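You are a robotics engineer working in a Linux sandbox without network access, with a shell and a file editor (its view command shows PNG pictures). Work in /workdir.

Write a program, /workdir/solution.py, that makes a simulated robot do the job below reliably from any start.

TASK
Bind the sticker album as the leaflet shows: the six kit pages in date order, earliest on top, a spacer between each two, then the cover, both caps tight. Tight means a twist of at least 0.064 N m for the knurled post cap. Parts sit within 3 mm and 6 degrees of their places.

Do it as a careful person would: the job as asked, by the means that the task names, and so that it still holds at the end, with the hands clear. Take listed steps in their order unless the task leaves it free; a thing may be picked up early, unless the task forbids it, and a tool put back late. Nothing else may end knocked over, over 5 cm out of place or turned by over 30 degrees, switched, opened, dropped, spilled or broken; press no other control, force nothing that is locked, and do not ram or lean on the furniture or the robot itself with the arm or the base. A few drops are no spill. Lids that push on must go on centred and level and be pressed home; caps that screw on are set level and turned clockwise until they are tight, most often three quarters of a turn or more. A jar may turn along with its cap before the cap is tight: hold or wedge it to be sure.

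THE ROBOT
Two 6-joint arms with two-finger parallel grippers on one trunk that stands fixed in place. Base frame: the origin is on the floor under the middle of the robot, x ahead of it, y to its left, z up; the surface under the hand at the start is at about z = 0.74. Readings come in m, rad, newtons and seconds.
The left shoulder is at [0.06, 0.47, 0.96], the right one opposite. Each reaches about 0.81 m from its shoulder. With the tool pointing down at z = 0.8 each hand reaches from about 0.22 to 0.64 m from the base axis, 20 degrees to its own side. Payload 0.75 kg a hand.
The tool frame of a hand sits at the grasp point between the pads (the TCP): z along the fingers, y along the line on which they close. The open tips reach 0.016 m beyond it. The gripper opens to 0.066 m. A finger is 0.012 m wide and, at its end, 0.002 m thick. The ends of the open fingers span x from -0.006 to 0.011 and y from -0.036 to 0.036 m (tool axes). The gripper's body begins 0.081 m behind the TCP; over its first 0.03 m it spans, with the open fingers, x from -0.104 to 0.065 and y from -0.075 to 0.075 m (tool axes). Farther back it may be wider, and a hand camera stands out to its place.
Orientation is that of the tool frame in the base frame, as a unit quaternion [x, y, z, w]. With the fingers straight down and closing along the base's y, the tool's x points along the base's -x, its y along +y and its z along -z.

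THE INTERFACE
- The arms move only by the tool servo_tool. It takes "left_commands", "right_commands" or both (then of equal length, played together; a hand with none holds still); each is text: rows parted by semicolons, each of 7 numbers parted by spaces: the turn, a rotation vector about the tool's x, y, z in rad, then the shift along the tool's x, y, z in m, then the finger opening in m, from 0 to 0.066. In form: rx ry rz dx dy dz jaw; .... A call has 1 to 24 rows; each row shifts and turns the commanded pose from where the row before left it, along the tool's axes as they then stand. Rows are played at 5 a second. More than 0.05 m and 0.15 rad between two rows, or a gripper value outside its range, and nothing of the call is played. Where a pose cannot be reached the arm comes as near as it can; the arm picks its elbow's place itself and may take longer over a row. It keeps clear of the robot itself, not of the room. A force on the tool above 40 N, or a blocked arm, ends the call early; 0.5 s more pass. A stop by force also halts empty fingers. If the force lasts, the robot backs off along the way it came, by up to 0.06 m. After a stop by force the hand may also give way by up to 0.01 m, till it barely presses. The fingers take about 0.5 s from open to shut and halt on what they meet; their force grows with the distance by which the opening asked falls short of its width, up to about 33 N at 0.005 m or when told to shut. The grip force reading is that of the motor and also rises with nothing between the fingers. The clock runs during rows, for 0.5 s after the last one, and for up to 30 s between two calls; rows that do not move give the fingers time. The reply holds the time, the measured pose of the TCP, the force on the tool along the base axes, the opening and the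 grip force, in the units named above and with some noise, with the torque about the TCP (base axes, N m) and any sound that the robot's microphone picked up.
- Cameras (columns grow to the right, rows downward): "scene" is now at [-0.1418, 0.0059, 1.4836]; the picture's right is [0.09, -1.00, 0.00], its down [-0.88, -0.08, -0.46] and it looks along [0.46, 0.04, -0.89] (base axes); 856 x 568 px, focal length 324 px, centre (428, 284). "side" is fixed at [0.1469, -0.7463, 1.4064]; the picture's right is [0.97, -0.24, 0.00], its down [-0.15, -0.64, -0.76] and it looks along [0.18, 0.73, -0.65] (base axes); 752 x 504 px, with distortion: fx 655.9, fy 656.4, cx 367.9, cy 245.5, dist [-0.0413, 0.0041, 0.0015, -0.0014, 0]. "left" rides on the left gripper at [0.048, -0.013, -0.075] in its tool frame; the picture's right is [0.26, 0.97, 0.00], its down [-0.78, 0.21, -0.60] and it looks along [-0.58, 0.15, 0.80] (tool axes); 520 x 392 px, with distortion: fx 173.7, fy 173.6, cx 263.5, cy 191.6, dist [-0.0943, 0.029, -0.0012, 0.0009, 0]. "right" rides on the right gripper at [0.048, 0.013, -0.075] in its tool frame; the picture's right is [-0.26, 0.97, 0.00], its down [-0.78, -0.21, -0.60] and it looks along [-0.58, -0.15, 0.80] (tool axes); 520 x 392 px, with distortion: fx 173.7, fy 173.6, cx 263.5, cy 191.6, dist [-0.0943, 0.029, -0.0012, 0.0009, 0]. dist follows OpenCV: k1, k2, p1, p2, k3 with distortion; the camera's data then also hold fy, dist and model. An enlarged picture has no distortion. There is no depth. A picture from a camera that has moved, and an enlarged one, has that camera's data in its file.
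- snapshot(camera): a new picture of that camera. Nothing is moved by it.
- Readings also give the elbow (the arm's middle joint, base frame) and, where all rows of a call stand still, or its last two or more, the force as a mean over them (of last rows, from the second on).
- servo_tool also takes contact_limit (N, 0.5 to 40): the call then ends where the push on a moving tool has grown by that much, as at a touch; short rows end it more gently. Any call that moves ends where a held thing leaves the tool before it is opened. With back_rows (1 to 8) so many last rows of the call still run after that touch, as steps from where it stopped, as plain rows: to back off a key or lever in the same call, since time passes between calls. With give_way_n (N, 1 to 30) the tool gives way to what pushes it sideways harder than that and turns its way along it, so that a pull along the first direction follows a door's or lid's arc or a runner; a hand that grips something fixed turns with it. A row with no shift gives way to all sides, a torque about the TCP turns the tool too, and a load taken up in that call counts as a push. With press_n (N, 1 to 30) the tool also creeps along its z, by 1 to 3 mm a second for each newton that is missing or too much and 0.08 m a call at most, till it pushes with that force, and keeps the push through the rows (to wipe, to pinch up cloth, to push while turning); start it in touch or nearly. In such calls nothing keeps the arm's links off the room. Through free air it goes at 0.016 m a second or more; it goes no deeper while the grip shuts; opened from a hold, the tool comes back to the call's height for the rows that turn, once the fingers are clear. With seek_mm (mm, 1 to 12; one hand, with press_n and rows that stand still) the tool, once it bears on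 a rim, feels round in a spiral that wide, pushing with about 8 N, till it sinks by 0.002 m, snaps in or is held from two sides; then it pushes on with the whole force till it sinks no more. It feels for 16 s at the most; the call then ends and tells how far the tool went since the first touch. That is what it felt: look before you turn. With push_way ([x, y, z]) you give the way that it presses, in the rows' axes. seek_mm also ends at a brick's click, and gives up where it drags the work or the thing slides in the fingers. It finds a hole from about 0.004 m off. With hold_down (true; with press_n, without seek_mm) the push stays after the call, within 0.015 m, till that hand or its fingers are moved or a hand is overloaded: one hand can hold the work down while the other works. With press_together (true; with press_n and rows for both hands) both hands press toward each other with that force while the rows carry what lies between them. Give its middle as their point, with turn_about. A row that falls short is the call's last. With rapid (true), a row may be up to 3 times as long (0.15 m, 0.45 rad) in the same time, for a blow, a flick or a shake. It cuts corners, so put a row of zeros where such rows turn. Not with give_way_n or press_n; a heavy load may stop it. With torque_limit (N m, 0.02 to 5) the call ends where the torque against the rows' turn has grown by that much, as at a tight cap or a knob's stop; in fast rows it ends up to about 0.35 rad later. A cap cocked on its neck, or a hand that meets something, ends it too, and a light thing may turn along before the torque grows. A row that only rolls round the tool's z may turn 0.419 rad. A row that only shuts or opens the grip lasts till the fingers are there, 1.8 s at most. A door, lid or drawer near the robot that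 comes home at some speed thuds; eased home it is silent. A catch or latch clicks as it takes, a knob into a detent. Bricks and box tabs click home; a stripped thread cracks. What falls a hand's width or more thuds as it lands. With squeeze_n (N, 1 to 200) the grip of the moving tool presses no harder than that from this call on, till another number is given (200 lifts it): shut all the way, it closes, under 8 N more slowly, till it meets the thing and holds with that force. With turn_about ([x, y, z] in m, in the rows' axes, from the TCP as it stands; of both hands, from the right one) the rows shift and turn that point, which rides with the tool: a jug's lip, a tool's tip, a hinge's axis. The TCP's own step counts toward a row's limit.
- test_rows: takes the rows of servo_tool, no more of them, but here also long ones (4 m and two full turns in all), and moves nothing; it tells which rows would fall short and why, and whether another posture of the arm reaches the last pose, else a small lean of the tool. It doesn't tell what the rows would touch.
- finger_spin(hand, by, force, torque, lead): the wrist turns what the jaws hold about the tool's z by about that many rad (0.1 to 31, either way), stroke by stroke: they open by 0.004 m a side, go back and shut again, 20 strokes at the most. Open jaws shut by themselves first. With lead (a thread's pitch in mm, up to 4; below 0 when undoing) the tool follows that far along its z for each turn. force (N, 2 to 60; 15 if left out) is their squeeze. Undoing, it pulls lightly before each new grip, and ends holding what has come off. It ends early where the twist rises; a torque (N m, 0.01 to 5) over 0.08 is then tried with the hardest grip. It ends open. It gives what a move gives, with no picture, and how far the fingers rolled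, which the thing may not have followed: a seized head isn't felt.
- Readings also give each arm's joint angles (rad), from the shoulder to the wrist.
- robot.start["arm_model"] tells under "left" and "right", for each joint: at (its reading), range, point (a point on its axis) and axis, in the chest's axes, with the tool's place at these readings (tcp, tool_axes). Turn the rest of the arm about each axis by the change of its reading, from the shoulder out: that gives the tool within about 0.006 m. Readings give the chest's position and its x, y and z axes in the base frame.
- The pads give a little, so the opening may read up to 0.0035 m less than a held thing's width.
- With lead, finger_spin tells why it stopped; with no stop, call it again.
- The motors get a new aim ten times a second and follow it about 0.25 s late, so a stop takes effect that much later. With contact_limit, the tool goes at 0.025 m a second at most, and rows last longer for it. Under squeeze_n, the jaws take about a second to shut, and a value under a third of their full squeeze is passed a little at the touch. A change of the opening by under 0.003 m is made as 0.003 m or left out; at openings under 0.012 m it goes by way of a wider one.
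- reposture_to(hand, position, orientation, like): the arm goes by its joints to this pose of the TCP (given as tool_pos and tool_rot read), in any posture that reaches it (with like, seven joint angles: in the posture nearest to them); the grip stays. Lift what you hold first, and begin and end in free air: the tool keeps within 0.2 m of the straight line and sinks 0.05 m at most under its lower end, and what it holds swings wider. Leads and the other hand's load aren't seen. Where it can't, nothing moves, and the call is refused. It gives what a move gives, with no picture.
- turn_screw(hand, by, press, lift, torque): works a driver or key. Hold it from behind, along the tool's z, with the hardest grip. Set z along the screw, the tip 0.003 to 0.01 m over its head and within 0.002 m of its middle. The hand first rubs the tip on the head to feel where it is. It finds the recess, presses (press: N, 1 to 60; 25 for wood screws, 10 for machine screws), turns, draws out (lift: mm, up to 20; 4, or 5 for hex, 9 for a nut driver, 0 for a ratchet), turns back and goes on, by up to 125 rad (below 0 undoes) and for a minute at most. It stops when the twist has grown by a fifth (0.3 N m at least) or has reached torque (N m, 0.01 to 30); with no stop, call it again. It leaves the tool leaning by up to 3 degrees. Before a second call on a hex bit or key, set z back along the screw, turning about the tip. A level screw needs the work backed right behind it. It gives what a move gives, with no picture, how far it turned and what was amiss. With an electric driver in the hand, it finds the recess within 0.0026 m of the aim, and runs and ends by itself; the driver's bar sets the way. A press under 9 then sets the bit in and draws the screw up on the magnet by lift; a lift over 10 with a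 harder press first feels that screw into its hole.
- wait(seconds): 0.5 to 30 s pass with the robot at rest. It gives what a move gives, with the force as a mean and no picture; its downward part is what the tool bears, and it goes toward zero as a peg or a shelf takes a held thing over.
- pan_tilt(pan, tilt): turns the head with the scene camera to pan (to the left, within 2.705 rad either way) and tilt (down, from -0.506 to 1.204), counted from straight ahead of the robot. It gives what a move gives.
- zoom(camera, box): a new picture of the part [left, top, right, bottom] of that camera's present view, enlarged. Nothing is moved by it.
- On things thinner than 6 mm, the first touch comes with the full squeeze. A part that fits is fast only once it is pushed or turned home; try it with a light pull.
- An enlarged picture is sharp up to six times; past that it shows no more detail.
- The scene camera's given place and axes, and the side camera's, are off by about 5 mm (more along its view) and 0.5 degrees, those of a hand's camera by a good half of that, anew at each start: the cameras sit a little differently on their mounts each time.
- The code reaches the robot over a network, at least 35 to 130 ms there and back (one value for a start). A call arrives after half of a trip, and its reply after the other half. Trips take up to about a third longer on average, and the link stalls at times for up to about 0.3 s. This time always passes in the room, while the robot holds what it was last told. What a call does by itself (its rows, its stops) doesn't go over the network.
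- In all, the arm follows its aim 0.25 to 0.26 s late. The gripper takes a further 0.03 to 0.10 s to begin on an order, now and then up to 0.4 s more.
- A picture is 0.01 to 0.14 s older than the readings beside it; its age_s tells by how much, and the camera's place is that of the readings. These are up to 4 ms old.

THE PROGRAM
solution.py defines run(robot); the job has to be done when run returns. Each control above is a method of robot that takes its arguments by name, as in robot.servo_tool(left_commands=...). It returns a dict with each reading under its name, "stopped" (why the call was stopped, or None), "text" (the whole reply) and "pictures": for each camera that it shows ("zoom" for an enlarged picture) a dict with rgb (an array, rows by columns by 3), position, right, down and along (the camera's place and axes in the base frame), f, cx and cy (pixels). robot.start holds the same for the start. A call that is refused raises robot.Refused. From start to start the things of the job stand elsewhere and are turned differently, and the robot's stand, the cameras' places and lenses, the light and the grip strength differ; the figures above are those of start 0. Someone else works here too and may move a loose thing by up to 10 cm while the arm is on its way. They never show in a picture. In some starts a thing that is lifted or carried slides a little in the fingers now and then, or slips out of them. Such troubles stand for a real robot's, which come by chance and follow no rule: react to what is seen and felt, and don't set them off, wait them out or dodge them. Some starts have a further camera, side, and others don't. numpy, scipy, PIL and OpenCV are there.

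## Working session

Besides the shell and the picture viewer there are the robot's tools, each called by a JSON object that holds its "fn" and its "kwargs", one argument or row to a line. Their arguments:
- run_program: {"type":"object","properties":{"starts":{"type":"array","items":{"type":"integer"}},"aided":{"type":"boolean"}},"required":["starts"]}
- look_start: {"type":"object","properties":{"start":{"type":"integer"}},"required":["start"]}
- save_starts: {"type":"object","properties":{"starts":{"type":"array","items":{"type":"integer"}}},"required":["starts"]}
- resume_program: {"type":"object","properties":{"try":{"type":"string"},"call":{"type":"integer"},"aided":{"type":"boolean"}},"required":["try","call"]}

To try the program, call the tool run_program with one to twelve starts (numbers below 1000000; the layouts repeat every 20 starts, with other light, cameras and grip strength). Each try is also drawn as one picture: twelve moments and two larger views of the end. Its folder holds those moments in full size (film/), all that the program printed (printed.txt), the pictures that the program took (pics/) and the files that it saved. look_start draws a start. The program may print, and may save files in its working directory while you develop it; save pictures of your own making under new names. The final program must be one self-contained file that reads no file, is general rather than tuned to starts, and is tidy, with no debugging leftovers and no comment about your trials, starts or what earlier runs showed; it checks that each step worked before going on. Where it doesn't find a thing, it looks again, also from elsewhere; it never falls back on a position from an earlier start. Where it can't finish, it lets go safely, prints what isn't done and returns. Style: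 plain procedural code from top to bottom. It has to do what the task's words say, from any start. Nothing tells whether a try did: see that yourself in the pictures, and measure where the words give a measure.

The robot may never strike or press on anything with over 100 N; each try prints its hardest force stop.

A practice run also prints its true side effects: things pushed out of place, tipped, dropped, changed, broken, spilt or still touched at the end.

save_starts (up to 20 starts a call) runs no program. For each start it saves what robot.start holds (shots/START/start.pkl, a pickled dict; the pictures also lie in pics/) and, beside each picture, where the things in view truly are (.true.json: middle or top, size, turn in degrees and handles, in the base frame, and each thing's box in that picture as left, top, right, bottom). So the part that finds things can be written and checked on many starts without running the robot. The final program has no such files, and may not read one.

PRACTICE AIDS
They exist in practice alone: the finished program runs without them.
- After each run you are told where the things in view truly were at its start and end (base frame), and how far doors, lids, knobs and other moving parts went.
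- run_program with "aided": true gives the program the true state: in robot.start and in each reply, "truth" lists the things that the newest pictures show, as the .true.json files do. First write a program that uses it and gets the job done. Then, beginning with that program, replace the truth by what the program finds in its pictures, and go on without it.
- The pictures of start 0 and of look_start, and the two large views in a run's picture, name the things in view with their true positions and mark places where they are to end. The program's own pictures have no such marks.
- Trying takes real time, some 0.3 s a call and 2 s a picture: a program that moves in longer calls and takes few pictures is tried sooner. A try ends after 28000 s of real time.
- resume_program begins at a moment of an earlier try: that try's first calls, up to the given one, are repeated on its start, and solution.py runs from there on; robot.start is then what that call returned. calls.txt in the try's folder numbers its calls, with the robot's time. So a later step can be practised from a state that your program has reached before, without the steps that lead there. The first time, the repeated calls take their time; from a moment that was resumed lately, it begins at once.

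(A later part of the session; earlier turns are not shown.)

```bash
cd /workdir; ls; ls dev runs; wc -l dev/*.py
```

```text
__pycache__
dev
pics
runs
shots
solution.py
start0
tmp
dev:
a_geom.py
an1.py
an10.py
an2.py
an3.py
an4.py
an5.py
an6.py
an7.py
an8.py
an9.py
b_vis.py
build.sh
c_arm.py
d_look.py
e_hand.py
exp1.py
exp2.py
exp3.py
exp4.py
exp5.py
exp6.py
f_plan.py
fit0.py
g_stack.py
kin.py
logwrap.py
main.py
o1.py
o2.py
pic.py
plan_test.py
replay.py
util.py

runs:
002_start0
003_start0
004_start0
005_start0
005_start5
006_start0
006_start7
007_start0
008_start1
008_start10
008_start15
008_start18
009_start1
010_start0
010_start1
011_start0
011_start1
012_start10
012_start6
   92 dev/a_geom.py
   16 dev/an1.py
   16 dev/an10.py
   58 dev/an2.py
   27 dev/an3.py
   41 dev/an4.py
   26 dev/an5.py
   12 dev/an6.py
   22 dev/an7.py
   31 dev/an8.py
   14 dev/an9.py
  243 dev/b_vis.py
  196 dev/c_arm.py
  223 dev/d_look.py
  105 dev/e_hand.py
   33 dev/exp1.py
   30 dev/exp2.py
   27 dev/exp3.py
   16 dev/exp4.py
   88 dev/exp5.py
   38 dev/exp6.py
   87 dev/f_plan.py
   56 dev/fit0.py
  241 dev/g_stack.py
   25 dev/kin.py
   40 dev/logwrap.py
   15 dev/main.py
   15 dev/o1.py
   35 dev/o2.py
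    5 dev/pic.py
   22 dev/plan_test.py
   54 dev/replay.py
   41 dev/util.py
 1990 total
```

```bash
cd /workdir; cat dev/a_geom.py dev/b_vis.py
```

```text
"""Bind the sticker album: pages and spacers onto the posts, then the cover, then both caps.

Poses are 4 x 4 matrices in the base frame, lengths are in metres. The frame of a flat part
lies on its underside, midway between its two holes, with x toward the hinge end.
"""
import cv2
import numpy as np
from scipy.ndimage import gaussian_filter1d
from scipy.optimize import linear_sum_assignment
from scipy.spatial.transform import Rotation

MM = 0.001
DEG = np.pi / 180

# The kit: each page's date (month, day), colour and the place of its index tab.
PAGES = {
    "red": ((8, 29), (190, 55, 52), 23.3 * MM),
    "blue": ((9, 5), (50, 92, 185), 14.0 * MM),
    "brown": ((9, 26), (115, 75, 45), 4.6 * MM),
    "orange": ((10, 17), (230, 128, 42), -4.6 * MM),
    "purple": ((10, 24), (122, 72, 165), -14.0 * MM),
    "green": ((12, 5), (72, 150, 70), -23.3 * MM),
}
WHITE, BLACK, MAT, WOOD, YELLOW = (230, 226, 220), (60, 58, 60), (68, 86, 114), (195, 165, 115), (235, 190, 50)
PANELS = [(-41.0, -16.8, -23.9, 23.9), (-76.2, -46.7, -22.2, 22.2),
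          (-110.15, -80.7, -22.2, 22.2), (-144.25, -114.9, -22.2, 22.2)]
COVER_LABEL = (-50.1, -23.85, -23.05, 23.05)
FLOWERS = [(-70.5, 14.5, 9.0, 4.0), (-87.5, -12.5, 13.0, 6.5), (-122.5, 8.0, 19.5, 9.5)]
STOPS = [(-161, -137, 29.5, 35.9), (-161, -137, -35.9, -29.5), (-21, 3, 29.5, 35.9), (-21, 3, -35.9, -29.5),
         (-177.3, -169.6, -20, 20), (11.4, 18.4, -20, 20)]
MAT_Z = 0.749                    # top of the board
MAT_HALF = (0.160, 0.360)
JIG_ON_MAT = (0.129, -0.044)     # where the stops put the middle between the posts
HOLE_Y = 19 * MM
POST_TOP = 40 * MM               # above the board
RISER = 8 * MM
CAP_RADIUS, CAP_HEIGHT = 8 * MM, 13.5 * MM


# ---------------------------------------------------------------- poses

def rot(vector):
    return Rotation.from_rotvec(vector).as_matrix()


def rotvec(matrix):
    return Rotation.from_matrix(matrix[:3, :3]).as_rotvec()


def pose(position=(0, 0, 0), turn=(0, 0, 0)):
    T = np.eye(4)
    T[:3, :3] = rot(turn) if np.ndim(turn) == 1 else turn
    T[:3, 3] = position
    return T


def flat(x, y, z, yaw=0.0):
    return pose((x, y, z), (0, 0, yaw))


def inv(T):
    return pose(-T[:3, :3].T @ T[:3, 3], T[:3, :3].T)


def apply(T, points):
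    return np.asarray(points, float) @ T[:3, :3].T + T[:3, 3]


def yaw_of(T):
    return np.arctan2(T[1, 0], T[0, 0])


def tilt_of(T):
    return np.arccos(np.clip(T[2, 2], -1, 1))


def gap(A, B):
    """Shift and turn, along the base axes, that take pose B to pose A."""
    return np.r_[A[:3, 3] - B[:3, 3], rotvec(A[:3, :3] @ B[:3, :3].T)]


def nudged(T, step):
    return pose(T[:3, 3] + step[:3], rot(step[3:]) @ T[:3, :3])


def wrap(angle):
    return (angle + np.pi) % (2 * np.pi) - np.pi


class Unfinished(Exception):
    """The job can't be carried on."""


# ---------------------------------------------------------------- what the parts look like
# An edge is a row of: middle (3), half its length (3), the way across it (3), its sort.
# Brightness falls along the way across a white or wooden edge; a grid line is a bright ridge.

WHITE_EDGE, WOOD_EDGE, GRID_LINE, ANY_EDGE = range(4)


def box_edges(box, z, sort, corner=0.0, piece=11.0):
    x0, x1, y0, y1 = box
    rows = []
    for axis, low, high, sides in ((0, x0, x1, (y0, y1)), (1, y0, y1, (x0, x1))):
        ends = np.linspace(low + corner, high - corner, max(1, round((high - low) / piece)) + 1)
        for a, b in zip(ends, ends[1:]):
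            for side, way in zip(sides, (-1, 1)):
                row = np.zeros(10)
                row[[axis, 1 - axis, 2, 3 + axis]] = np.array([(a + b) / 2, side, z, 0.45 * (b - a)]) * MM
                row[7 - axis], row[9] = way, sort
                rows.append(row)
    return np.array(rows)


def hole_edges(z, sort, angles=range(0, 360, 45)):
    rows = []
    for y in (-HOLE_Y, HOLE_Y):
        for angle in np.array(angles) * DEG:
            c, s = np.cos(angle), np.sin(angle)
            rows.append([2.97 * MM * c, y + 2.97 * MM * s, z * MM, -0.7 * MM * s, 0.7 * MM * c, 0, -c, -s, 0, sort])
    return np.array(rows)


def shaded_spacer_edges():
    """A spacer in the hand's shadow, seen from its -x side: top, near lower edge, and the holes' far lower rims."""
    lower = box_edges((-10, 10, -28, 28), 0, ANY_EDGE, 0.5, 8.0)
    return np.vstack([box_edges((-10, 10, -28, 28), 3, ANY_EDGE, 0.5, 8.0), lower[lower[:, 6] < 0],
                      hole_edges(3, ANY_EDGE, range(0, 360, 30)), hole_edges(0, ANY_EDGE, (-25, 0, 25))])


def grid_edges():
    along_y = [[x, y, 0, 0, 0.0075, 0, 1, 0, 0, GRID_LINE]
               for x in np.linspace(-0.14, 0.14, 15) for y in np.linspace(-0.33, 0.33, 34)]
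    along_x = [[x, y, 0, 0.0075, 0, 0, 0, 1, 0, GRID_LINE]
               for x in np.linspace(-0.13, 0.13, 14) for y in np.linspace(-0.34, 0.34, 35)]
    return np.array(along_y + along_x)


def moved_edges(T, edges):
    R = T[:3, :3].T
    return np.hstack([apply(T, edges[:, :3]), edges[:, 3:6] @ R, edges[:, 6:9] @ R, edges[:, 9:]])


EDGES = {
    "page": np.vstack([box_edges(panel, 4, WHITE_EDGE, 2.0) for panel in PANELS]),
    "cover": box_edges(COVER_LABEL, 3, WHITE_EDGE, 3.0, 5.0),
    "spacer": np.vstack([box_edges((-10, 10, -28, 28), 3, WHITE_EDGE, 0.5, 6.0), hole_edges(3, WHITE_EDGE)]),
    "shaded spacer": shaded_spacer_edges(),
    "stops": np.vstack([box_edges(stop, 2.5, WOOD_EDGE, 0.5, 12.0) for stop in STOPS]),
    "grid": grid_edges(),
}
OUTLINE = {"page": (-167, 11, -28, 28, 4), "cover": (-155, 11, -29, 29, 3), "spacer": (-10, 10, -28, 28, 3),
           "back": (-169, 11, -29, 29, 3), "cap": (-8, 8, -8, 8, 14)}


def kind_of(name):
    return "page" if name in PAGES else name.split()[0]


def inside(box, x, y, margin=0.0):
    return (x > box[0] - margin) & (x < box[1] + margin) & (y > box[2] - margin) & (y < box[3] + margin)


def paint(name, x, y):
    """Colour of a part's top at places x, y (mm, its own frame); NaN where the part isn't."""
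    kind = kind_of(name)
    colour = np.full(x.shape + (3,), np.nan, np.float32)
    if kind == "page":
        tab = PAGES[name][2] / MM
        colour[inside((-154, 11, -28, 28), x, y) | inside((-167, -153, tab - 4.5, tab + 4.5), x, y)] = PAGES[name][1]
        for panel in PANELS:
            colour[inside(panel, x, y)] = WHITE
    elif kind == "cover":
        colour[inside(OUTLINE[kind], x, y)] = BLACK
        colour[inside(COVER_LABEL, x, y)] = WHITE
        for cx, cy, outer, inner in FLOWERS:
            radius = np.hypot(x - cx, y - cy)
            colour[(radius < outer) & (radius > inner)] = YELLOW
    elif kind == "spacer":
        colour[inside(OUTLINE[kind], x, y)] = WHITE
        colour[np.hypot(x, abs(y) - HOLE_Y / MM) < 3] = BLACK
    elif kind == "back":
        colour[inside(OUTLINE[kind], x, y)] = BLACK
        for stop in STOPS:
            colour[inside(stop, x, y)] = WOOD
    return colour


# ---------------------------------------------------------------- pictures

def view_of(picture):
    axes = np.array([picture["right"], picture["down"], picture["along"]], float).T
    u, _, vt = np.linalg.svd(axes)
    return {"rgb": picture["rgb"].astype(np.float32), "read": pose(picture["position"], u @ vt),
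            "f": np.array([picture["f"], picture.get("fy", picture["f"])]),
            "c": np.array([picture["cx"], picture["cy"]]) - 0.5, "dist": picture.get("dist")}


def project(view, points):
    """Pixels of points given in the camera's frame; far outside the picture if behind it."""
    depth = np.maximum(points[..., 2], 1e-4)
    x, y = np.clip(points[..., 0] / depth, -9, 9), np.clip(points[..., 1] / depth, -9, 9)
    if view["dist"] is not None:
        k1, k2, p1, p2, k3 = view["dist"]
        r = x * x + y * y
        g = 1 + r * (k1 + r * (k2 + r * k3))
        x, y = x * g + 2 * p1 * x * y + p2 * (r + 2 * x * x), y * g + p1 * (r + 2 * y * y) + 2 * p2 * x * y
    return np.stack([x, y], -1) * view["f"] + view["c"]


def in_picture(view, pixels, margin=1):
    height, width = view["rgb"].shape[:2]
    return inside((margin, width - 1 - margin, margin, height - 1 - margin), pixels[..., 0], pixels[..., 1])


def sample(image, pixels):
    table = np.clip(pixels, -1e4, 1e4).astype(np.float32).reshape(len(pixels), -1, 2)
    values = cv2.remap(image, table, None, cv2.INTER_LINEAR)
    return values.reshape(pixels.shape[:-1] + image.shape[2:])


def hidden(points, eye, blockers):
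    """Which points the eye can't see because the top of one of the (kind, pose) blockers is in the way."""
    result = np.zeros(len(points), bool)
    for kind, T in blockers:
        local, origin = apply(inv(T), points) / MM, apply(inv(T), eye) / MM
        for z in (0, OUTLINE[kind][4]):
            share = (z - origin[2]) / np.minimum(local[:, 2] - origin[2], -1e-6)
            hit = origin + (local - origin) * share[:, None]
            result |= (local[:, 2] < OUTLINE[kind][4] - 1) & (share > 0) & inside(OUTLINE[kind], hit[:, 0], hit[:, 1], 2.0)
    return result


def measure_edges(view, edges, reach):
    """Look for each edge (camera frame) within reach of where it is expected.

    Gives which edges were in view, which were found, their pixels, their normals and a sigma.
    """
    middle, half, across, sort = edges[:, :3], edges[:, 3:6], edges[:, 6:9], edges[:, 9]
    centre = project(view, middle)
    along = (project(view, middle + half) - project(view, middle - half)) / 2
    normal = along[:, ::-1] * [1, -1] / np.maximum(np.linalg.norm(along, axis=1), 1e-9)[:, None]
    scale = ((project(view, middle + across * MM) - centre) * normal).sum(1)
    normal, scale = normal * np.sign(scale)[:, None], abs(scale)
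    grid = sort == GRID_LINE
    span = np.maximum(reach / MM * scale, 2.0)
    step = np.maximum(np.maximum(span / 13, 0.5), grid * 0.25 * scale)
    shown = in_picture(view, centre + along, 3) & in_picture(view, centre - along, 3) & (scale > np.where(grid, 0.45, 0.2))
    found, pixels = shown.copy(), centre.copy()
    if shown.any():
        ticks = np.arange(-20, 21)
        offsets = step[shown, None] * ticks
        patch = sample(view["rgb"], centre[shown, None, None] + normal[shown, None, None] * offsets[..., None, None]
                       + along[shown, None, None] * np.linspace(-1, 1, 12)[:, None])
        level = np.choose(sort[shown, None, None].astype(int), [patch.min(3), patch[..., 0], patch.mean(3), 0]).mean(2) + 8
        change = np.linalg.norm(gaussian_filter1d(patch.mean(2), 1.4, axis=1, order=1, mode="nearest"), axis=2)
        fall = -gaussian_filter1d((level / 255) ** 1.8, 1.4, axis=1, order=1, mode="nearest")
        ridge = gaussian_filter1d(np.log(level), 1.2, axis=1) - gaussian_filter1d(np.log(level), 3.5, axis=1)
        matlike = ((patch[..., 2] > patch[..., 0] + 6) & (patch[..., 2] < 2.6 * patch[..., 0] + 10)).mean(2) > 0.9
        ridge[cv2.erode(matlike.astype(np.uint8), np.ones((1, 13))) == 0] = -1
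        response = np.choose(sort[shown, None].astype(int), [fall, fall, ridge, change])
        peak = np.where(abs(offsets) <= span[shown, None], response, -1e9).argmax(1).clip(5, 35)
        rows = np.arange(len(peak))
        a, b, c = (response[rows, peak + k] for k in (-1, 0, 1))
        pixels[shown] += normal[shown] * (step[shown] * (peak - 20 + 0.5 * (a - c) / np.minimum(a - 2 * b + c, -1e-9)))[:, None]
        before, after = level[rows, peak - 4], level[rows, peak + 4]
        falls = (before > 1.25 * after) & (before - after > 18)
        stands_out = (b > 0.004) & (np.minimum(a, c) > -1) & (abs(np.log(before / after)) < 0.12)
        clear = np.choose(sort[shown].astype(int), [falls, falls, stands_out, b > 2.0])
        found[shown] = clear & (b >= a) & (b >= c)
    sigma = np.where(grid, np.hypot(0.35, 0.35 * scale), np.hypot(0.2, 0.1 * scale))
    return shown, found, pixels, normal, sigma, scale


def fit_edges(views, edges, T, spread, reaches, prior=None):
    """Refine T, the pose of a set of edges in the camera's frame.

    The pose is varied along its own axes, about its own origin; spread is the sigma of the prior
    pose in these six, or their covariance. Gives the pose, its covariance, and which edges were in view and which fitted.
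    """
    prior = T if prior is None else prior
    stiffness = np.linalg.inv(spread) if np.ndim(spread) == 2 else np.diag(1 / np.asarray(spread) ** 2)
    for reach in reaches:
        seen = [measure_edges(view, moved_edges(T, edges), reach) for view in views]
        for narrowing in (1.0, 0.6, 0.35, 0.2, 0.2):
            H, g = stiffness.copy(), np.zeros(6)
            off = inv(T) @ prior
            g += stiffness @ np.r_[off[:3, 3], rotvec(off)]
            fitted = np.zeros(len(edges), bool)
            for view, (_, found, pixels, normal, sigma, scale) in zip(views, seen):
                points = edges[found, :3]
                base = project(view, apply(T, points))
                miss = ((pixels[found] - base) * normal[found]).sum(1)
                shifts = [np.broadcast_to(e, points.shape) for e in np.eye(3)] + [np.cross(e, points) for e in np.eye(3)]
                J = np.stack([((project(view, apply(T, points + 1e-5 * s)) - base) * normal[found]).sum(1) / 1e-5
                              for s in shifts], 1)
                width = np.maximum(2 * sigma[found], narrowing * 0.5 * reach / MM * scale[found])
                weight = 1 / (1 + (miss / width) ** 2) ** 2 / sigma[found] ** 2
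                H += J.T @ (J * weight[:, None])
                g += J.T @ (weight * miss)
                fitted[np.flatnonzero(found)[abs(miss) < 2.5 * sigma[found]]] = True
            step = np.linalg.solve(H, g)
            T = T @ pose(step[:3], step[3:])
    return T, np.linalg.inv(H), np.any([s[0] for s in seen], 0), fitted


def colour_features(rgb):
    """Whiteness, red against green and yellow against blue."""
    r, g, b = np.moveaxis(rgb, -1, 0)
    return np.stack([rgb.min(-1), r - g, (r + g) / 2 - b], -1)


def search_colours(view, points, colours, T, spread, rounds=14):
    """Rough pose of coloured points in the camera's frame, by a random search that narrows round T."""
    image = cv2.GaussianBlur(view["rgb"], (0, 0), 1.5)
    image = np.dstack([colour_features(image), image.max(2)]).astype(np.float32)
    dark = 0.22 * np.percentile(image[..., 3], 90)
    wanted = colour_features(colours)
    chance = np.random.default_rng(0)
    mean, cover = np.zeros(6), np.diag(np.asarray(spread) ** 2)
    for number in range(rounds):
        steps = chance.multivariate_normal(mean, cover, 900 if number == 0 else 250)
        moved = points @ np.swapaxes(rot(steps[:, 3:]), 1, 2) + steps[:, None, :3]
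        pixels = project(view, apply(T, moved))
        values = sample(image, pixels)
        weight = (in_picture(view, pixels) & (values[..., 3] > dark))[..., None].astype(np.float32)
        count = weight.sum(1, keepdims=True) + 1e-6
        a = (values[..., :3] - (values[..., :3] * weight).sum(1, keepdims=True) / count) * weight
        b = (wanted - (wanted * weight).sum(1, keepdims=True) / count) * weight
        score = (a * b).sum((1, 2)) / np.sqrt((a * a).sum((1, 2)) * (b * b).sum((1, 2)) + 1e-6)
        score -= 0.003 * ((steps / spread) ** 2).sum(1)
        best = steps[np.argsort(-score)[:30]]
        mean, cover = best.mean(0), 1.5 * np.cov(best.T) + 0.1 * cover
    return T @ pose(mean[:3], mean[3:]), score.max()
```

```bash
cd /workdir; cat dev/c_arm.py dev/d_look.py
```

```text
# ---------------------------------------------------------------- the arms
# An arm is steered by its "tips" frame: the tool's axes, at the middle between the fingertips.

JOINTS = [0, 1, 3, 4, 5, 6]
OPEN = 0.066
DOWN = np.diag([-1.0, 1.0, -1.0])
DEAD_BAND = np.array([2.5, 19.0, 8.0, 4.5, 4.5, 4.5]) * 1e-3      # half of each joint's friction lag, rad
SAG = np.array([0.0, 19.0, 8.0, 0.0, 0.0, 0.0]) * 1e-3            # the joint's mean offset from its aim
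WRIST_REACH = 0.597
LOCAL_ERROR = np.array([0.5 * MM] * 3 + [0.12 * DEG] * 3)


def make_arm(start, name):
    model = start["arm_model"][name]
    chest = np.array(start["chest position"])
    axes = np.array(model["axis"])[JOINTS]
    arm = {"name": name, "at": np.array(model["at"])[JOINTS], "range": np.array(model["range"])[JOINTS],
           "axes": axes / np.linalg.norm(axes, axis=1)[:, None], "points": np.array(model["point"])[JOINTS] + chest,
           "home": pose(chest + model["tcp"], Rotation.from_matrix(np.transpose(model["tool_axes"])).as_matrix()),
           "way": np.zeros(6), "lag": np.array([SAG + DEAD_BAND, SAG - DEAD_BAND]), "synced": False, "jaw": OPEN, "held": None, "tips": pose((0.003, 0, 0.016)),
           "known": False, "parked": False}
    note_readings(arm, start)
    arm["aim"] = arm["read"]
    arm["mount"] = inv(arm["read"]) @ view_of(start["pictures"][name])["read"]
    # Errors of the readings: joint offsets, camera mount, stand, and a rest that changes from place to place.
    arm["error"] = np.zeros(24)
    arm["doubt"] = np.diag(np.r_[[0.01] * 3, 0.03, 0.02, 0.08, [0.003] * 3, [0.008] * 3,
                                 [0.012] * 3, [0.008] * 3, LOCAL_ERROR] ** 2)
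    arm["last_look"] = arm["read"]
    return arm


def forward(arm, q):
    """Tool pose and Jacobian at joint angles q."""
    T, axes, points = np.eye(4), [], []
    for axis, point, turn in zip(arm["axes"], arm["points"], rot(arm["axes"] * (q - arm["at"])[:, None])):
        axes.append(T[:3, :3] @ axis)
        points.append(apply(T, point))
        T = T @ pose(point - turn @ point, turn)
    T = T @ arm["home"]
    return T, np.vstack([np.cross(axes, T[:3, 3] - np.array(points)).T, np.transpose(axes)])


def joints_for(arm, T, q):
    for _ in range(30):
        now, J = forward(arm, q)
        miss = gap(T, now)
        if abs(miss).max() < 2e-6:
            break
        step = np.linalg.solve(J.T @ J + 1e-7 * np.eye(6), J.T @ miss)
        q = q + step * min(1.0, 0.3 / abs(step).max())
        q[2] = max(q[2], 0.1)
    return q


def note_readings(arm, reply):
    name = arm["name"]
    arm["read"] = pose(reply[name + "_tool_pos"], Rotation.from_quat(reply[name + "_tool_rot"]).as_matrix())
    arm["q"] = joints_for(arm, arm["read"], np.array(reply[name + "_joint angles"])[JOINTS])
    arm["width"] = reply[name + "_gripper_width"]
    arm["force"] = np.array(reply[name + "_contact_force"])
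    arm["torque"] = np.array(reply[name + "_torque"])


def error_map(arm, q):
    """How the errors of the readings shift and turn the tool at joint angles q."""
    T, J = forward(arm, q)
    stand = np.eye(6)
    stand[:3, 3:] = np.cross(np.eye(3), T[:3, 3] - (0.45, 0.0, MAT_Z)).T
    return np.hstack([J, np.kron(np.eye(2), T[:3, :3]), stand, np.eye(6)])


def true_tool(arm):
    return nudged(arm["read"], error_map(arm, arm["q"]) @ arm["error"])


def tips_of(arm):
    return true_tool(arm) @ arm["tips"]


def joints_at(arm, tips, q):
    """The joint readings at which the fingertips truly have this pose."""
    tool = tips @ inv(arm["tips"])
    for _ in range(2):
        q = joints_for(arm, nudged(tool, -error_map(arm, q) @ arm["error"]), q)
    return q


def learn_error(arm, tool, doubt):
    """Kalman update from a true tool pose that was seen with this covariance."""
    keep = np.ones(24)
    keep[18:] = np.exp(-np.linalg.norm(gap(arm["read"], arm["last_look"]) * [1, 1, 1, 0.2, 0.2, 0.2]) / 0.1 - 0.1)
    x = arm["error"] * keep
    P = arm["doubt"] * np.outer(keep, keep) + np.diag((1 - keep ** 2) * np.r_[np.zeros(18), LOCAL_ERROR] ** 2)
    A = error_map(arm, arm["q"])
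    gain = P @ A.T @ np.linalg.inv(A @ P @ A.T + doubt)
    arm["error"] = x + gain @ (gap(tool, arm["read"]) - A @ x)
    arm["doubt"] = P - gain @ A @ P
    arm["last_look"], arm["known"] = arm["read"], True


def send(job, arm, aims, **options):
    """Play commanded tool poses as rows. Gives the reason if the robot stopped early."""
    for first in range(0, len(aims), 24):
        rows = []
        for aim in aims[first:first + 24]:
            step = inv(arm["aim"]) @ aim
            rows.append(" ".join("%.7f" % v for v in [*rotvec(step), *step[:3, 3], arm["jaw"]]))
            arm["aim"] = aim
        reply = job["robot"].servo_tool(**{arm["name"] + "_commands": "; ".join(rows)}, **options)
        for each in job["arms"]:
            note_readings(each, reply)
        arm["parked"] = False
        if reply["stopped"]:
            print(arm["name"], "arm stopped:", reply["stopped"])
            arm["aim"], arm["way"], arm["synced"] = arm["read"], np.zeros(6), False
            return reply["stopped"]
    return None


def follow(job, arm, path, **options):
    """Move through joint angles; each joint's aim leads by its friction lag."""
    aims, before, last = [], arm["q"], arm["aim"]
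    for q in path:
        arm["way"] = np.clip(arm["way"] + (q - before) / 0.003, -1, 1)
        aim = forward(arm, q - (arm["lag"] * (1 + np.outer([-1, 1], arm["way"])) / 2).sum(0))[0]
        whole = gap(aim, last)
        count = int(max(np.linalg.norm(whole[:3]) / 0.048, np.linalg.norm(whole[3:]) / 0.145)) + 1
        aims += [nudged(last, whole * (k + 1) / count) for k in range(count)]
        before, last = q, aim
    return send(job, arm, aims, **options)


def line(arm, waypoints, step):
    """Joint angles along straight lines from where the fingertips are through these poses."""
    path, here, q = [], tips_of(arm), arm["q"]
    for there in waypoints:
        whole = gap(there, here)
        count = int(max(np.linalg.norm(whole[:3]) / step, np.linalg.norm(whole[3:]) / 0.11)) + 1
        for k in range(count):
            q = joints_at(arm, nudged(here, whole * (k + 1) / count), q)
            path.append(q)
        here = there
    return path


def move(job, arm, *waypoints, step=0.03, **options):
    return follow(job, arm, line(arm, waypoints, step), **options)


def raised(T, height):
    return nudged(T, np.array([0, 0, height, 0, 0, 0]))


def at_height(T, z):
    return raised(T, z - T[2, 3])


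def settle(job, arm, tips, via=(), step=0.03, trust=0.8):
    """Come down to a pose with every joint sliding, which ends far more exactly than a small step does."""
    path = line(arm, via, step)
    q = joints_at(arm, tips, path[-1] if path else arm["q"])
    sinking = q - joints_at(arm, raised(tips, 0.010), q)
    way = np.where(abs(sinking) > 0.002, np.sign(sinking), [1, 1, -1, 1, -1, 1])
    back = sinking + way * [0.010, 0.012, 0.014, 0.020, 0.020, 0.020]
    stop = follow(job, arm, path + [q - back * share for share in (1, 1, 0.66, 0.33, 0)])
    if not stop:
        arm["lag"] = arm["lag"] + trust * np.clip(arm["q"] - q, -0.03, 0.03)
    return stop


def set_jaw(job, arm, opening, **options):
    arm["jaw"] = opening
    return send(job, arm, [arm["aim"]] * 2, **options)


def leaning(yaw, pitch):
    """Tool axes with the fingers closing across the heading yaw and the wrist leaning back from it."""
    return rot([0, 0, yaw]) @ rot([0, -pitch, 0]) @ DOWN


def park(job, arm):
    if not arm["parked"]:
        here = tips_of(arm)
        side = np.sign(arm["points"][0, 1])
        move(job, arm, at_height(here, max(here[2, 3], MAT_Z + 0.11)), pose((0.27, 0.5 * side, 0.97), DOWN), step=0.04)
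        if not arm["synced"]:
            reply = job["robot"].reposture_to(hand=arm["name"], position=arm["read"][:3, 3].tolist(),
                                              orientation=Rotation.from_matrix(arm["read"][:3, :3]).as_quat().tolist(),
                                              like=np.insert(arm["q"], 2, 0).tolist())
            arm["aim"], arm["way"], arm["synced"] = arm["read"], np.zeros(6), True
            arm["lag"] = np.array([SAG + DEAD_BAND, SAG - DEAD_BAND])
            note_readings(arm, reply)
        arm["parked"] = True


# ---------------------------------------------------------------- looking

def snapshot(job, camera):
    return view_of(job["robot"].snapshot(camera=camera)["pictures"][camera])


def zoom(job, camera, points):
    """An enlarged picture of these points, given in the camera's frame."""
    wide = job["wide"][camera]
    height, width = wide["rgb"].shape[:2]
    pixels = np.clip(project(wide, np.asarray(points)), 0, (width - 1, height - 1))
    half = np.maximum(np.ptp(pixels, axis=0) / 2, (width / 14, height / 14))
    middle = np.clip((pixels.min(0) + pixels.max(0)) / 2, half, (width, height) - half)
    box = [int(v) for v in (*(middle - half), *(middle + half))]
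    return view_of(job["robot"].zoom(camera=camera, box=box)["pictures"]["zoom"])


def corners(box, z=0.0):
    return np.array([[x, y, z] for x in box[:2] for y in box[2:4]])


def top_view(views, camera, frame, box, size):
    """The pictures redrawn as if seen from above, on the plane of frame; rows run along y, columns along x."""
    x, y = np.meshgrid(np.arange(box[0], box[1], size), np.arange(box[2], box[3], size))
    points = apply(inv(camera) @ frame, np.dstack([x, y, 0 * x]))
    total, count = np.zeros(x.shape + (3,), np.float32), np.zeros(x.shape + (1,), np.float32)
    for view in views:
        pixels = project(view, points)
        blur = 0.35 * np.linalg.norm(pixels[len(x) // 2, 1] - pixels[len(x) // 2, 0]) + 0.1
        shown = in_picture(view, pixels)[..., None]
        total += sample(cv2.GaussianBlur(view["rgb"], (0, 0), blur), pixels) * shown
        count += shown
    return total / np.maximum(count, 1)


def find_board(job):
    """Find the blue mat with the scene camera, and that camera's true pose over it."""
    robot = job["robot"]
    for pan, tilt in ((0.0, 0.92), (0.25, 0.8), (-0.25, 1.05)):
        robot.pan_tilt(pan=pan, tilt=tilt)
        view = job["wide"]["scene"] = snapshot(job, "scene")
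        box, size = (0.15, 0.95, -0.7, 0.7), 0.002
        red, _, blue = np.moveaxis(top_view([view], view["read"], flat(0, 0, MAT_Z), box, size), 2, 0)
        mask = cv2.morphologyEx(((blue > 1.2 * red + 4) & (blue > 35)).astype(np.uint8), cv2.MORPH_OPEN, np.ones((3, 3)))
        outlines = cv2.findContours(mask, cv2.RETR_EXTERNAL, cv2.CHAIN_APPROX_SIMPLE)[0]
        if not outlines:
            continue
        rim = cv2.boxPoints(cv2.minAreaRect(max(outlines, key=cv2.contourArea))) * size + (box[0], box[2])
        short = min(rim[1] - rim[0], rim[2] - rim[1], key=np.linalg.norm)
        yaw = np.arctan(short[1] / short[0])
        board = flat(*rim.mean(0), MAT_Z, yaw) @ flat(np.linalg.norm(short) / 2 - MAT_HALF[0], 0, 0)
        job["board"], job["scene"] = board, view["read"]
        views = board_pictures(job)
        edges = np.vstack([EDGES["grid"], moved_edges(flat(*JIG_ON_MAT, 0), EDGES["stops"])])
        T, _, shown, fitted = fit_edges(views, edges, inv(view["read"]) @ board, [0.01] * 3 + [0.7 * DEG] * 3,
                                        (0.007, 0.004, 0.002, 0.0015))
        if fitted.sum() > 150 and fitted[edges[:, 9] == WOOD_EDGE].mean() > 0.5:
            seen = view["read"] @ T
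            job["board"] = flat(seen[0, 3], seen[1, 3], MAT_Z, yaw_of(seen))
            job["scene"] = job["board"] @ inv(T)
            job["back"] = job["board"] @ flat(*JIG_ON_MAT, 0)
            return views
    raise Unfinished("the board was not found")


SURVEY_BOX = (-0.21, 0.23, -0.46, 0.46)


def board_pictures(job):
    x0, x1, y0, y1 = SURVEY_BOX
    return [zoom(job, "scene", apply(inv(job["scene"]) @ job["board"], corners(half)))
            for half in ((x0, x1, y0, 0.01), (x0, x1, -0.01, y1))]


def matches(image, name, size, count):
    """The best places (score, x, y, yaw) of a part's pattern in a top view of SURVEY_BOX."""
    kind = kind_of(name)
    x0, x1, _, y1, _ = OUTLINE[kind]
    middle = (x0 + x1) / 2
    radius = int(np.hypot((x1 - x0) / 2 + 6, y1 + 6) * MM / size) + 1
    u, v = np.meshgrid(*[np.arange(-radius, radius + 1) * size / MM] * 2)
    channels = slice(0, 3 if kind == "cover" else 1)
    features = colour_features(image)[..., channels]
    energy = (features ** 2).sum(2)
    best, best_yaw = np.full(image.shape[:2], -1.0), np.zeros(image.shape[:2])
    for yaw in np.arange(0, 180 if kind == "spacer" else 360, 4) * DEG:
        x, y = middle + u * np.cos(yaw) + v * np.sin(yaw), v * np.cos(yaw) - u * np.sin(yaw)
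        mask = inside(OUTLINE[kind], x, y, 5 if kind == "spacer" else 0).astype(np.float32)
        colour = paint(name, x, y)
        pattern = colour_features(np.where(np.isnan(colour), np.float32(MAT), colour))[..., channels]
        pattern = (pattern - pattern[mask > 0].mean(0)) * mask[..., None]
        product, spread = 0, cv2.filter2D(energy, -1, mask)
        for k in range(pattern.shape[2]):
            product = product + cv2.filter2D(features[..., k], -1, pattern[..., k])
            spread -= cv2.filter2D(features[..., k], -1, mask) ** 2 / mask.sum()
        score = product / np.sqrt((pattern ** 2).sum() * (np.maximum(spread, 0) + 200 * mask.sum()))
        best_yaw[score > best] = yaw
        best = np.maximum(best, score)
    places = []
    for _ in range(count):
        row, column = np.unravel_index(best.argmax(), best.shape)
        yaw = wrap(best_yaw[row, column])
        centre = flat(SURVEY_BOX[0] + column * size, SURVEY_BOX[2] + row * size, 0, yaw)
        places.append((best[row, column], centre @ flat(-middle * MM, 0, 0)))
        cv2.circle(best, (int(column), int(row)), int(0.014 / size), -1, -1)
    return places


def fit_flat_part(views, camera, kind, T, spread, reaches=(0.004, 0.002, 0.001)):
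    """Refine a part's pose T. Gives the pose, how many of its edges fitted, and their share of those in view."""
    centre = flat(EDGES[kind][:, 0].mean(), 0, 0)
    seen, _, shown, fitted = fit_edges(views, moved_edges(inv(centre), EDGES[kind]), inv(camera) @ T @ centre, spread, reaches)
    return camera @ seen @ inv(centre), fitted.sum(), fitted.sum() / max(shown.sum(), 1)


def frame_colour(views, camera, T):
    """A page's colour between its white panels, as a share of their white."""
    border = [[x, y, 4] for x in (-14.5, -43.8, -78.4, -112.5, -149) for y in range(-20, 21, 5)]
    white = [[x, y, 4] for x in (-49, -74, -83, -108, -117, -142) for y in range(-16, 17, 4)]
    found = []
    for points in (border, white):
        pixels = [project(view, apply(inv(camera) @ T, np.array(points) * MM)) for view in views]
        found.append(np.median(np.vstack([sample(view["rgb"], p[:, None])[in_picture(view, p), 0]
                                          for view, p in zip(views, pixels)]), axis=0))
    return found[0] / found[1]


def hue_and_value(share):
    return np.r_[(share - share.mean()) / np.linalg.norm(share - share.mean()), share.max()]


def on_posts(job, T):
    return np.linalg.norm(gap(T, job["back"])[:2]) < 0.004


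def centre_of(name, T):
    return apply(T, (sum(OUTLINE[kind_of(name)][:2]) / 2 * MM, 0, 0))


def covered(job, points, margin, things):
    """Which points lie over or under one of the things, each a (name, pose)."""
    result = np.zeros(points.shape[:-1], bool)
    for name, T in things:
        local = apply(inv(T), points) / MM
        result |= inside(OUTLINE[kind_of(name)], local[..., 0], local[..., 1], margin / MM)
    return result


def levelled(job, views, name, T):
    """Depth is what the scene camera sees worst: put a part that lies level onto its riser or onto the mat."""
    middle = centre_of(name, T)
    on_riser = not job["risers"] or any(np.linalg.norm(centre_of(*riser)[:2] - middle[:2]) < 0.012 for riser in job["risers"])
    z = MAT_Z + RISER * on_riser
    if tilt_of(T) > 2 * DEG or abs(middle[2] - z) > 0.0055:
        return T
    ray = middle - job["scene"][:3, 3]
    guess = flat(*(T[:3, 3] + ray * (z - middle[2]) / ray[2])[:2], z, yaw_of(T))
    return fit_flat_part(views, job["scene"], kind_of(name), guess, [0.004, 0.004, 1e-5, 1e-4, 1e-4, 0.05], (0.002, 0.001))[0]


def find_flat_parts(job, views):
    """Poses of the pages, the cover and the spacers that lie about, by kind."""
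    camera, size = job["scene"], 0.002
    image = top_view(views, camera, raised(job["board"], 0.010), SURVEY_BOX, size)
    found = {"page": [], "cover": [], "spacer": []}
    for name, count in (("red", 20), ("cover", 3), ("spacer", 12)):
        kind = kind_of(name)
        tries = []
        for score, place in matches(image, name, size, count):
            if score > 0.45:
                guess = raised(job["board"] @ place, RISER - 0.001)
                turned = guess @ flat(2 * EDGES[kind][:, 0].mean(), 0, 0, np.pi)
                for T in (guess, turned) if kind == "page" else (guess,):
                    T, _, share = fit_flat_part(views, camera, kind, T, [0.004, 0.004, 0.004, 0.02, 0.02, 0.05])
                    tries.append((share + 0.2 * score, share, T))
        for _, share, T in sorted(tries, key=lambda t: -t[0]):
            apart = [np.linalg.norm(centre_of(name, T) - centre_of(name, U)) for U in found[kind]]
            if share > 0.5 and min(apart, default=1) > (0.015 if kind == "spacer" else 0.04):
                found[kind].append(T)
    return {kind: [levelled(job, views, kind, T) for T in poses if not on_posts(job, T)] for kind, poses in found.items()}


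def find_caps(job, views, others):
    """Rough places of the brass caps that stand about."""
    size, frame = 0.001, raised(job["board"], CAP_HEIGHT / 2)
    red, green, blue = np.moveaxis(top_view(views, job["scene"], frame, SURVEY_BOX, size), 2, 0)
    x, y = np.meshgrid(np.arange(*SURVEY_BOX[:2], size), np.arange(*SURVEY_BOX[2:], size))
    free = ~covered(job, apply(frame, np.dstack([x, y, 0 * x])), 0.006, others)
    brass = (blue < 0.55 * green) & (green > 0.62 * red) & (green < red) & (red > 30) & free
    shape = cv2.getStructuringElement(cv2.MORPH_ELLIPSE, (21, 17)).astype(np.float32)
    ring = np.pad(shape, 6) / shape.sum() * 1.4 - 0.4 / shape.sum()
    score = cv2.filter2D(brass.astype(np.float32), -1, ring)
    caps = []
    while score.max() > 0.35 and len(caps) < 2:
        row, column = np.unravel_index(score.argmax(), score.shape)
        print("cap score", score.max())
        caps.append(job["board"] @ flat(x[row, column], y[row, column], 0))
        cv2.circle(score, (int(column), int(row)), 14, 0, -1)
    return caps


def survey(job, views=None):
    """Find all loose parts with the scene camera."""
    if views is None:
        for arm in job["arms"]:
            park(job, arm)
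        views = board_pictures(job)
    loose = find_flat_parts(job, views)
    parts = {"cover": T for T in loose["cover"][:1]}
    parts.update({"spacer %d" % k: T for k, T in enumerate(loose["spacer"])})
    names = [name for name in PAGES if name not in job["bound"]]
    if loose["page"] and names:
        cost = [[np.linalg.norm(hue_and_value(frame_colour(views, job["scene"], T))
                                - hue_and_value(np.divide(PAGES[name][1], WHITE))) ** 2 for name in names] for T in loose["page"]]
        parts.update({names[n]: loose["page"][p] for p, n in zip(*linear_sum_assignment(cost)) if cost[p][n] < 0.4})
    job["risers"] = job["risers"] or list(parts.items())
    caps = find_caps(job, views, [("back", job["back"]), *parts.items()])
    job["parts"] = {**parts, **{"cap %d" % k: T for k, T in enumerate(caps)}}
    for n, T in job["parts"].items():
        L = inv(job["board"]) @ T
        print("   ", n, (L[:3, 3] / MM).round(1), (rotvec(L) / DEG).round(1), end=";")
    print()
```

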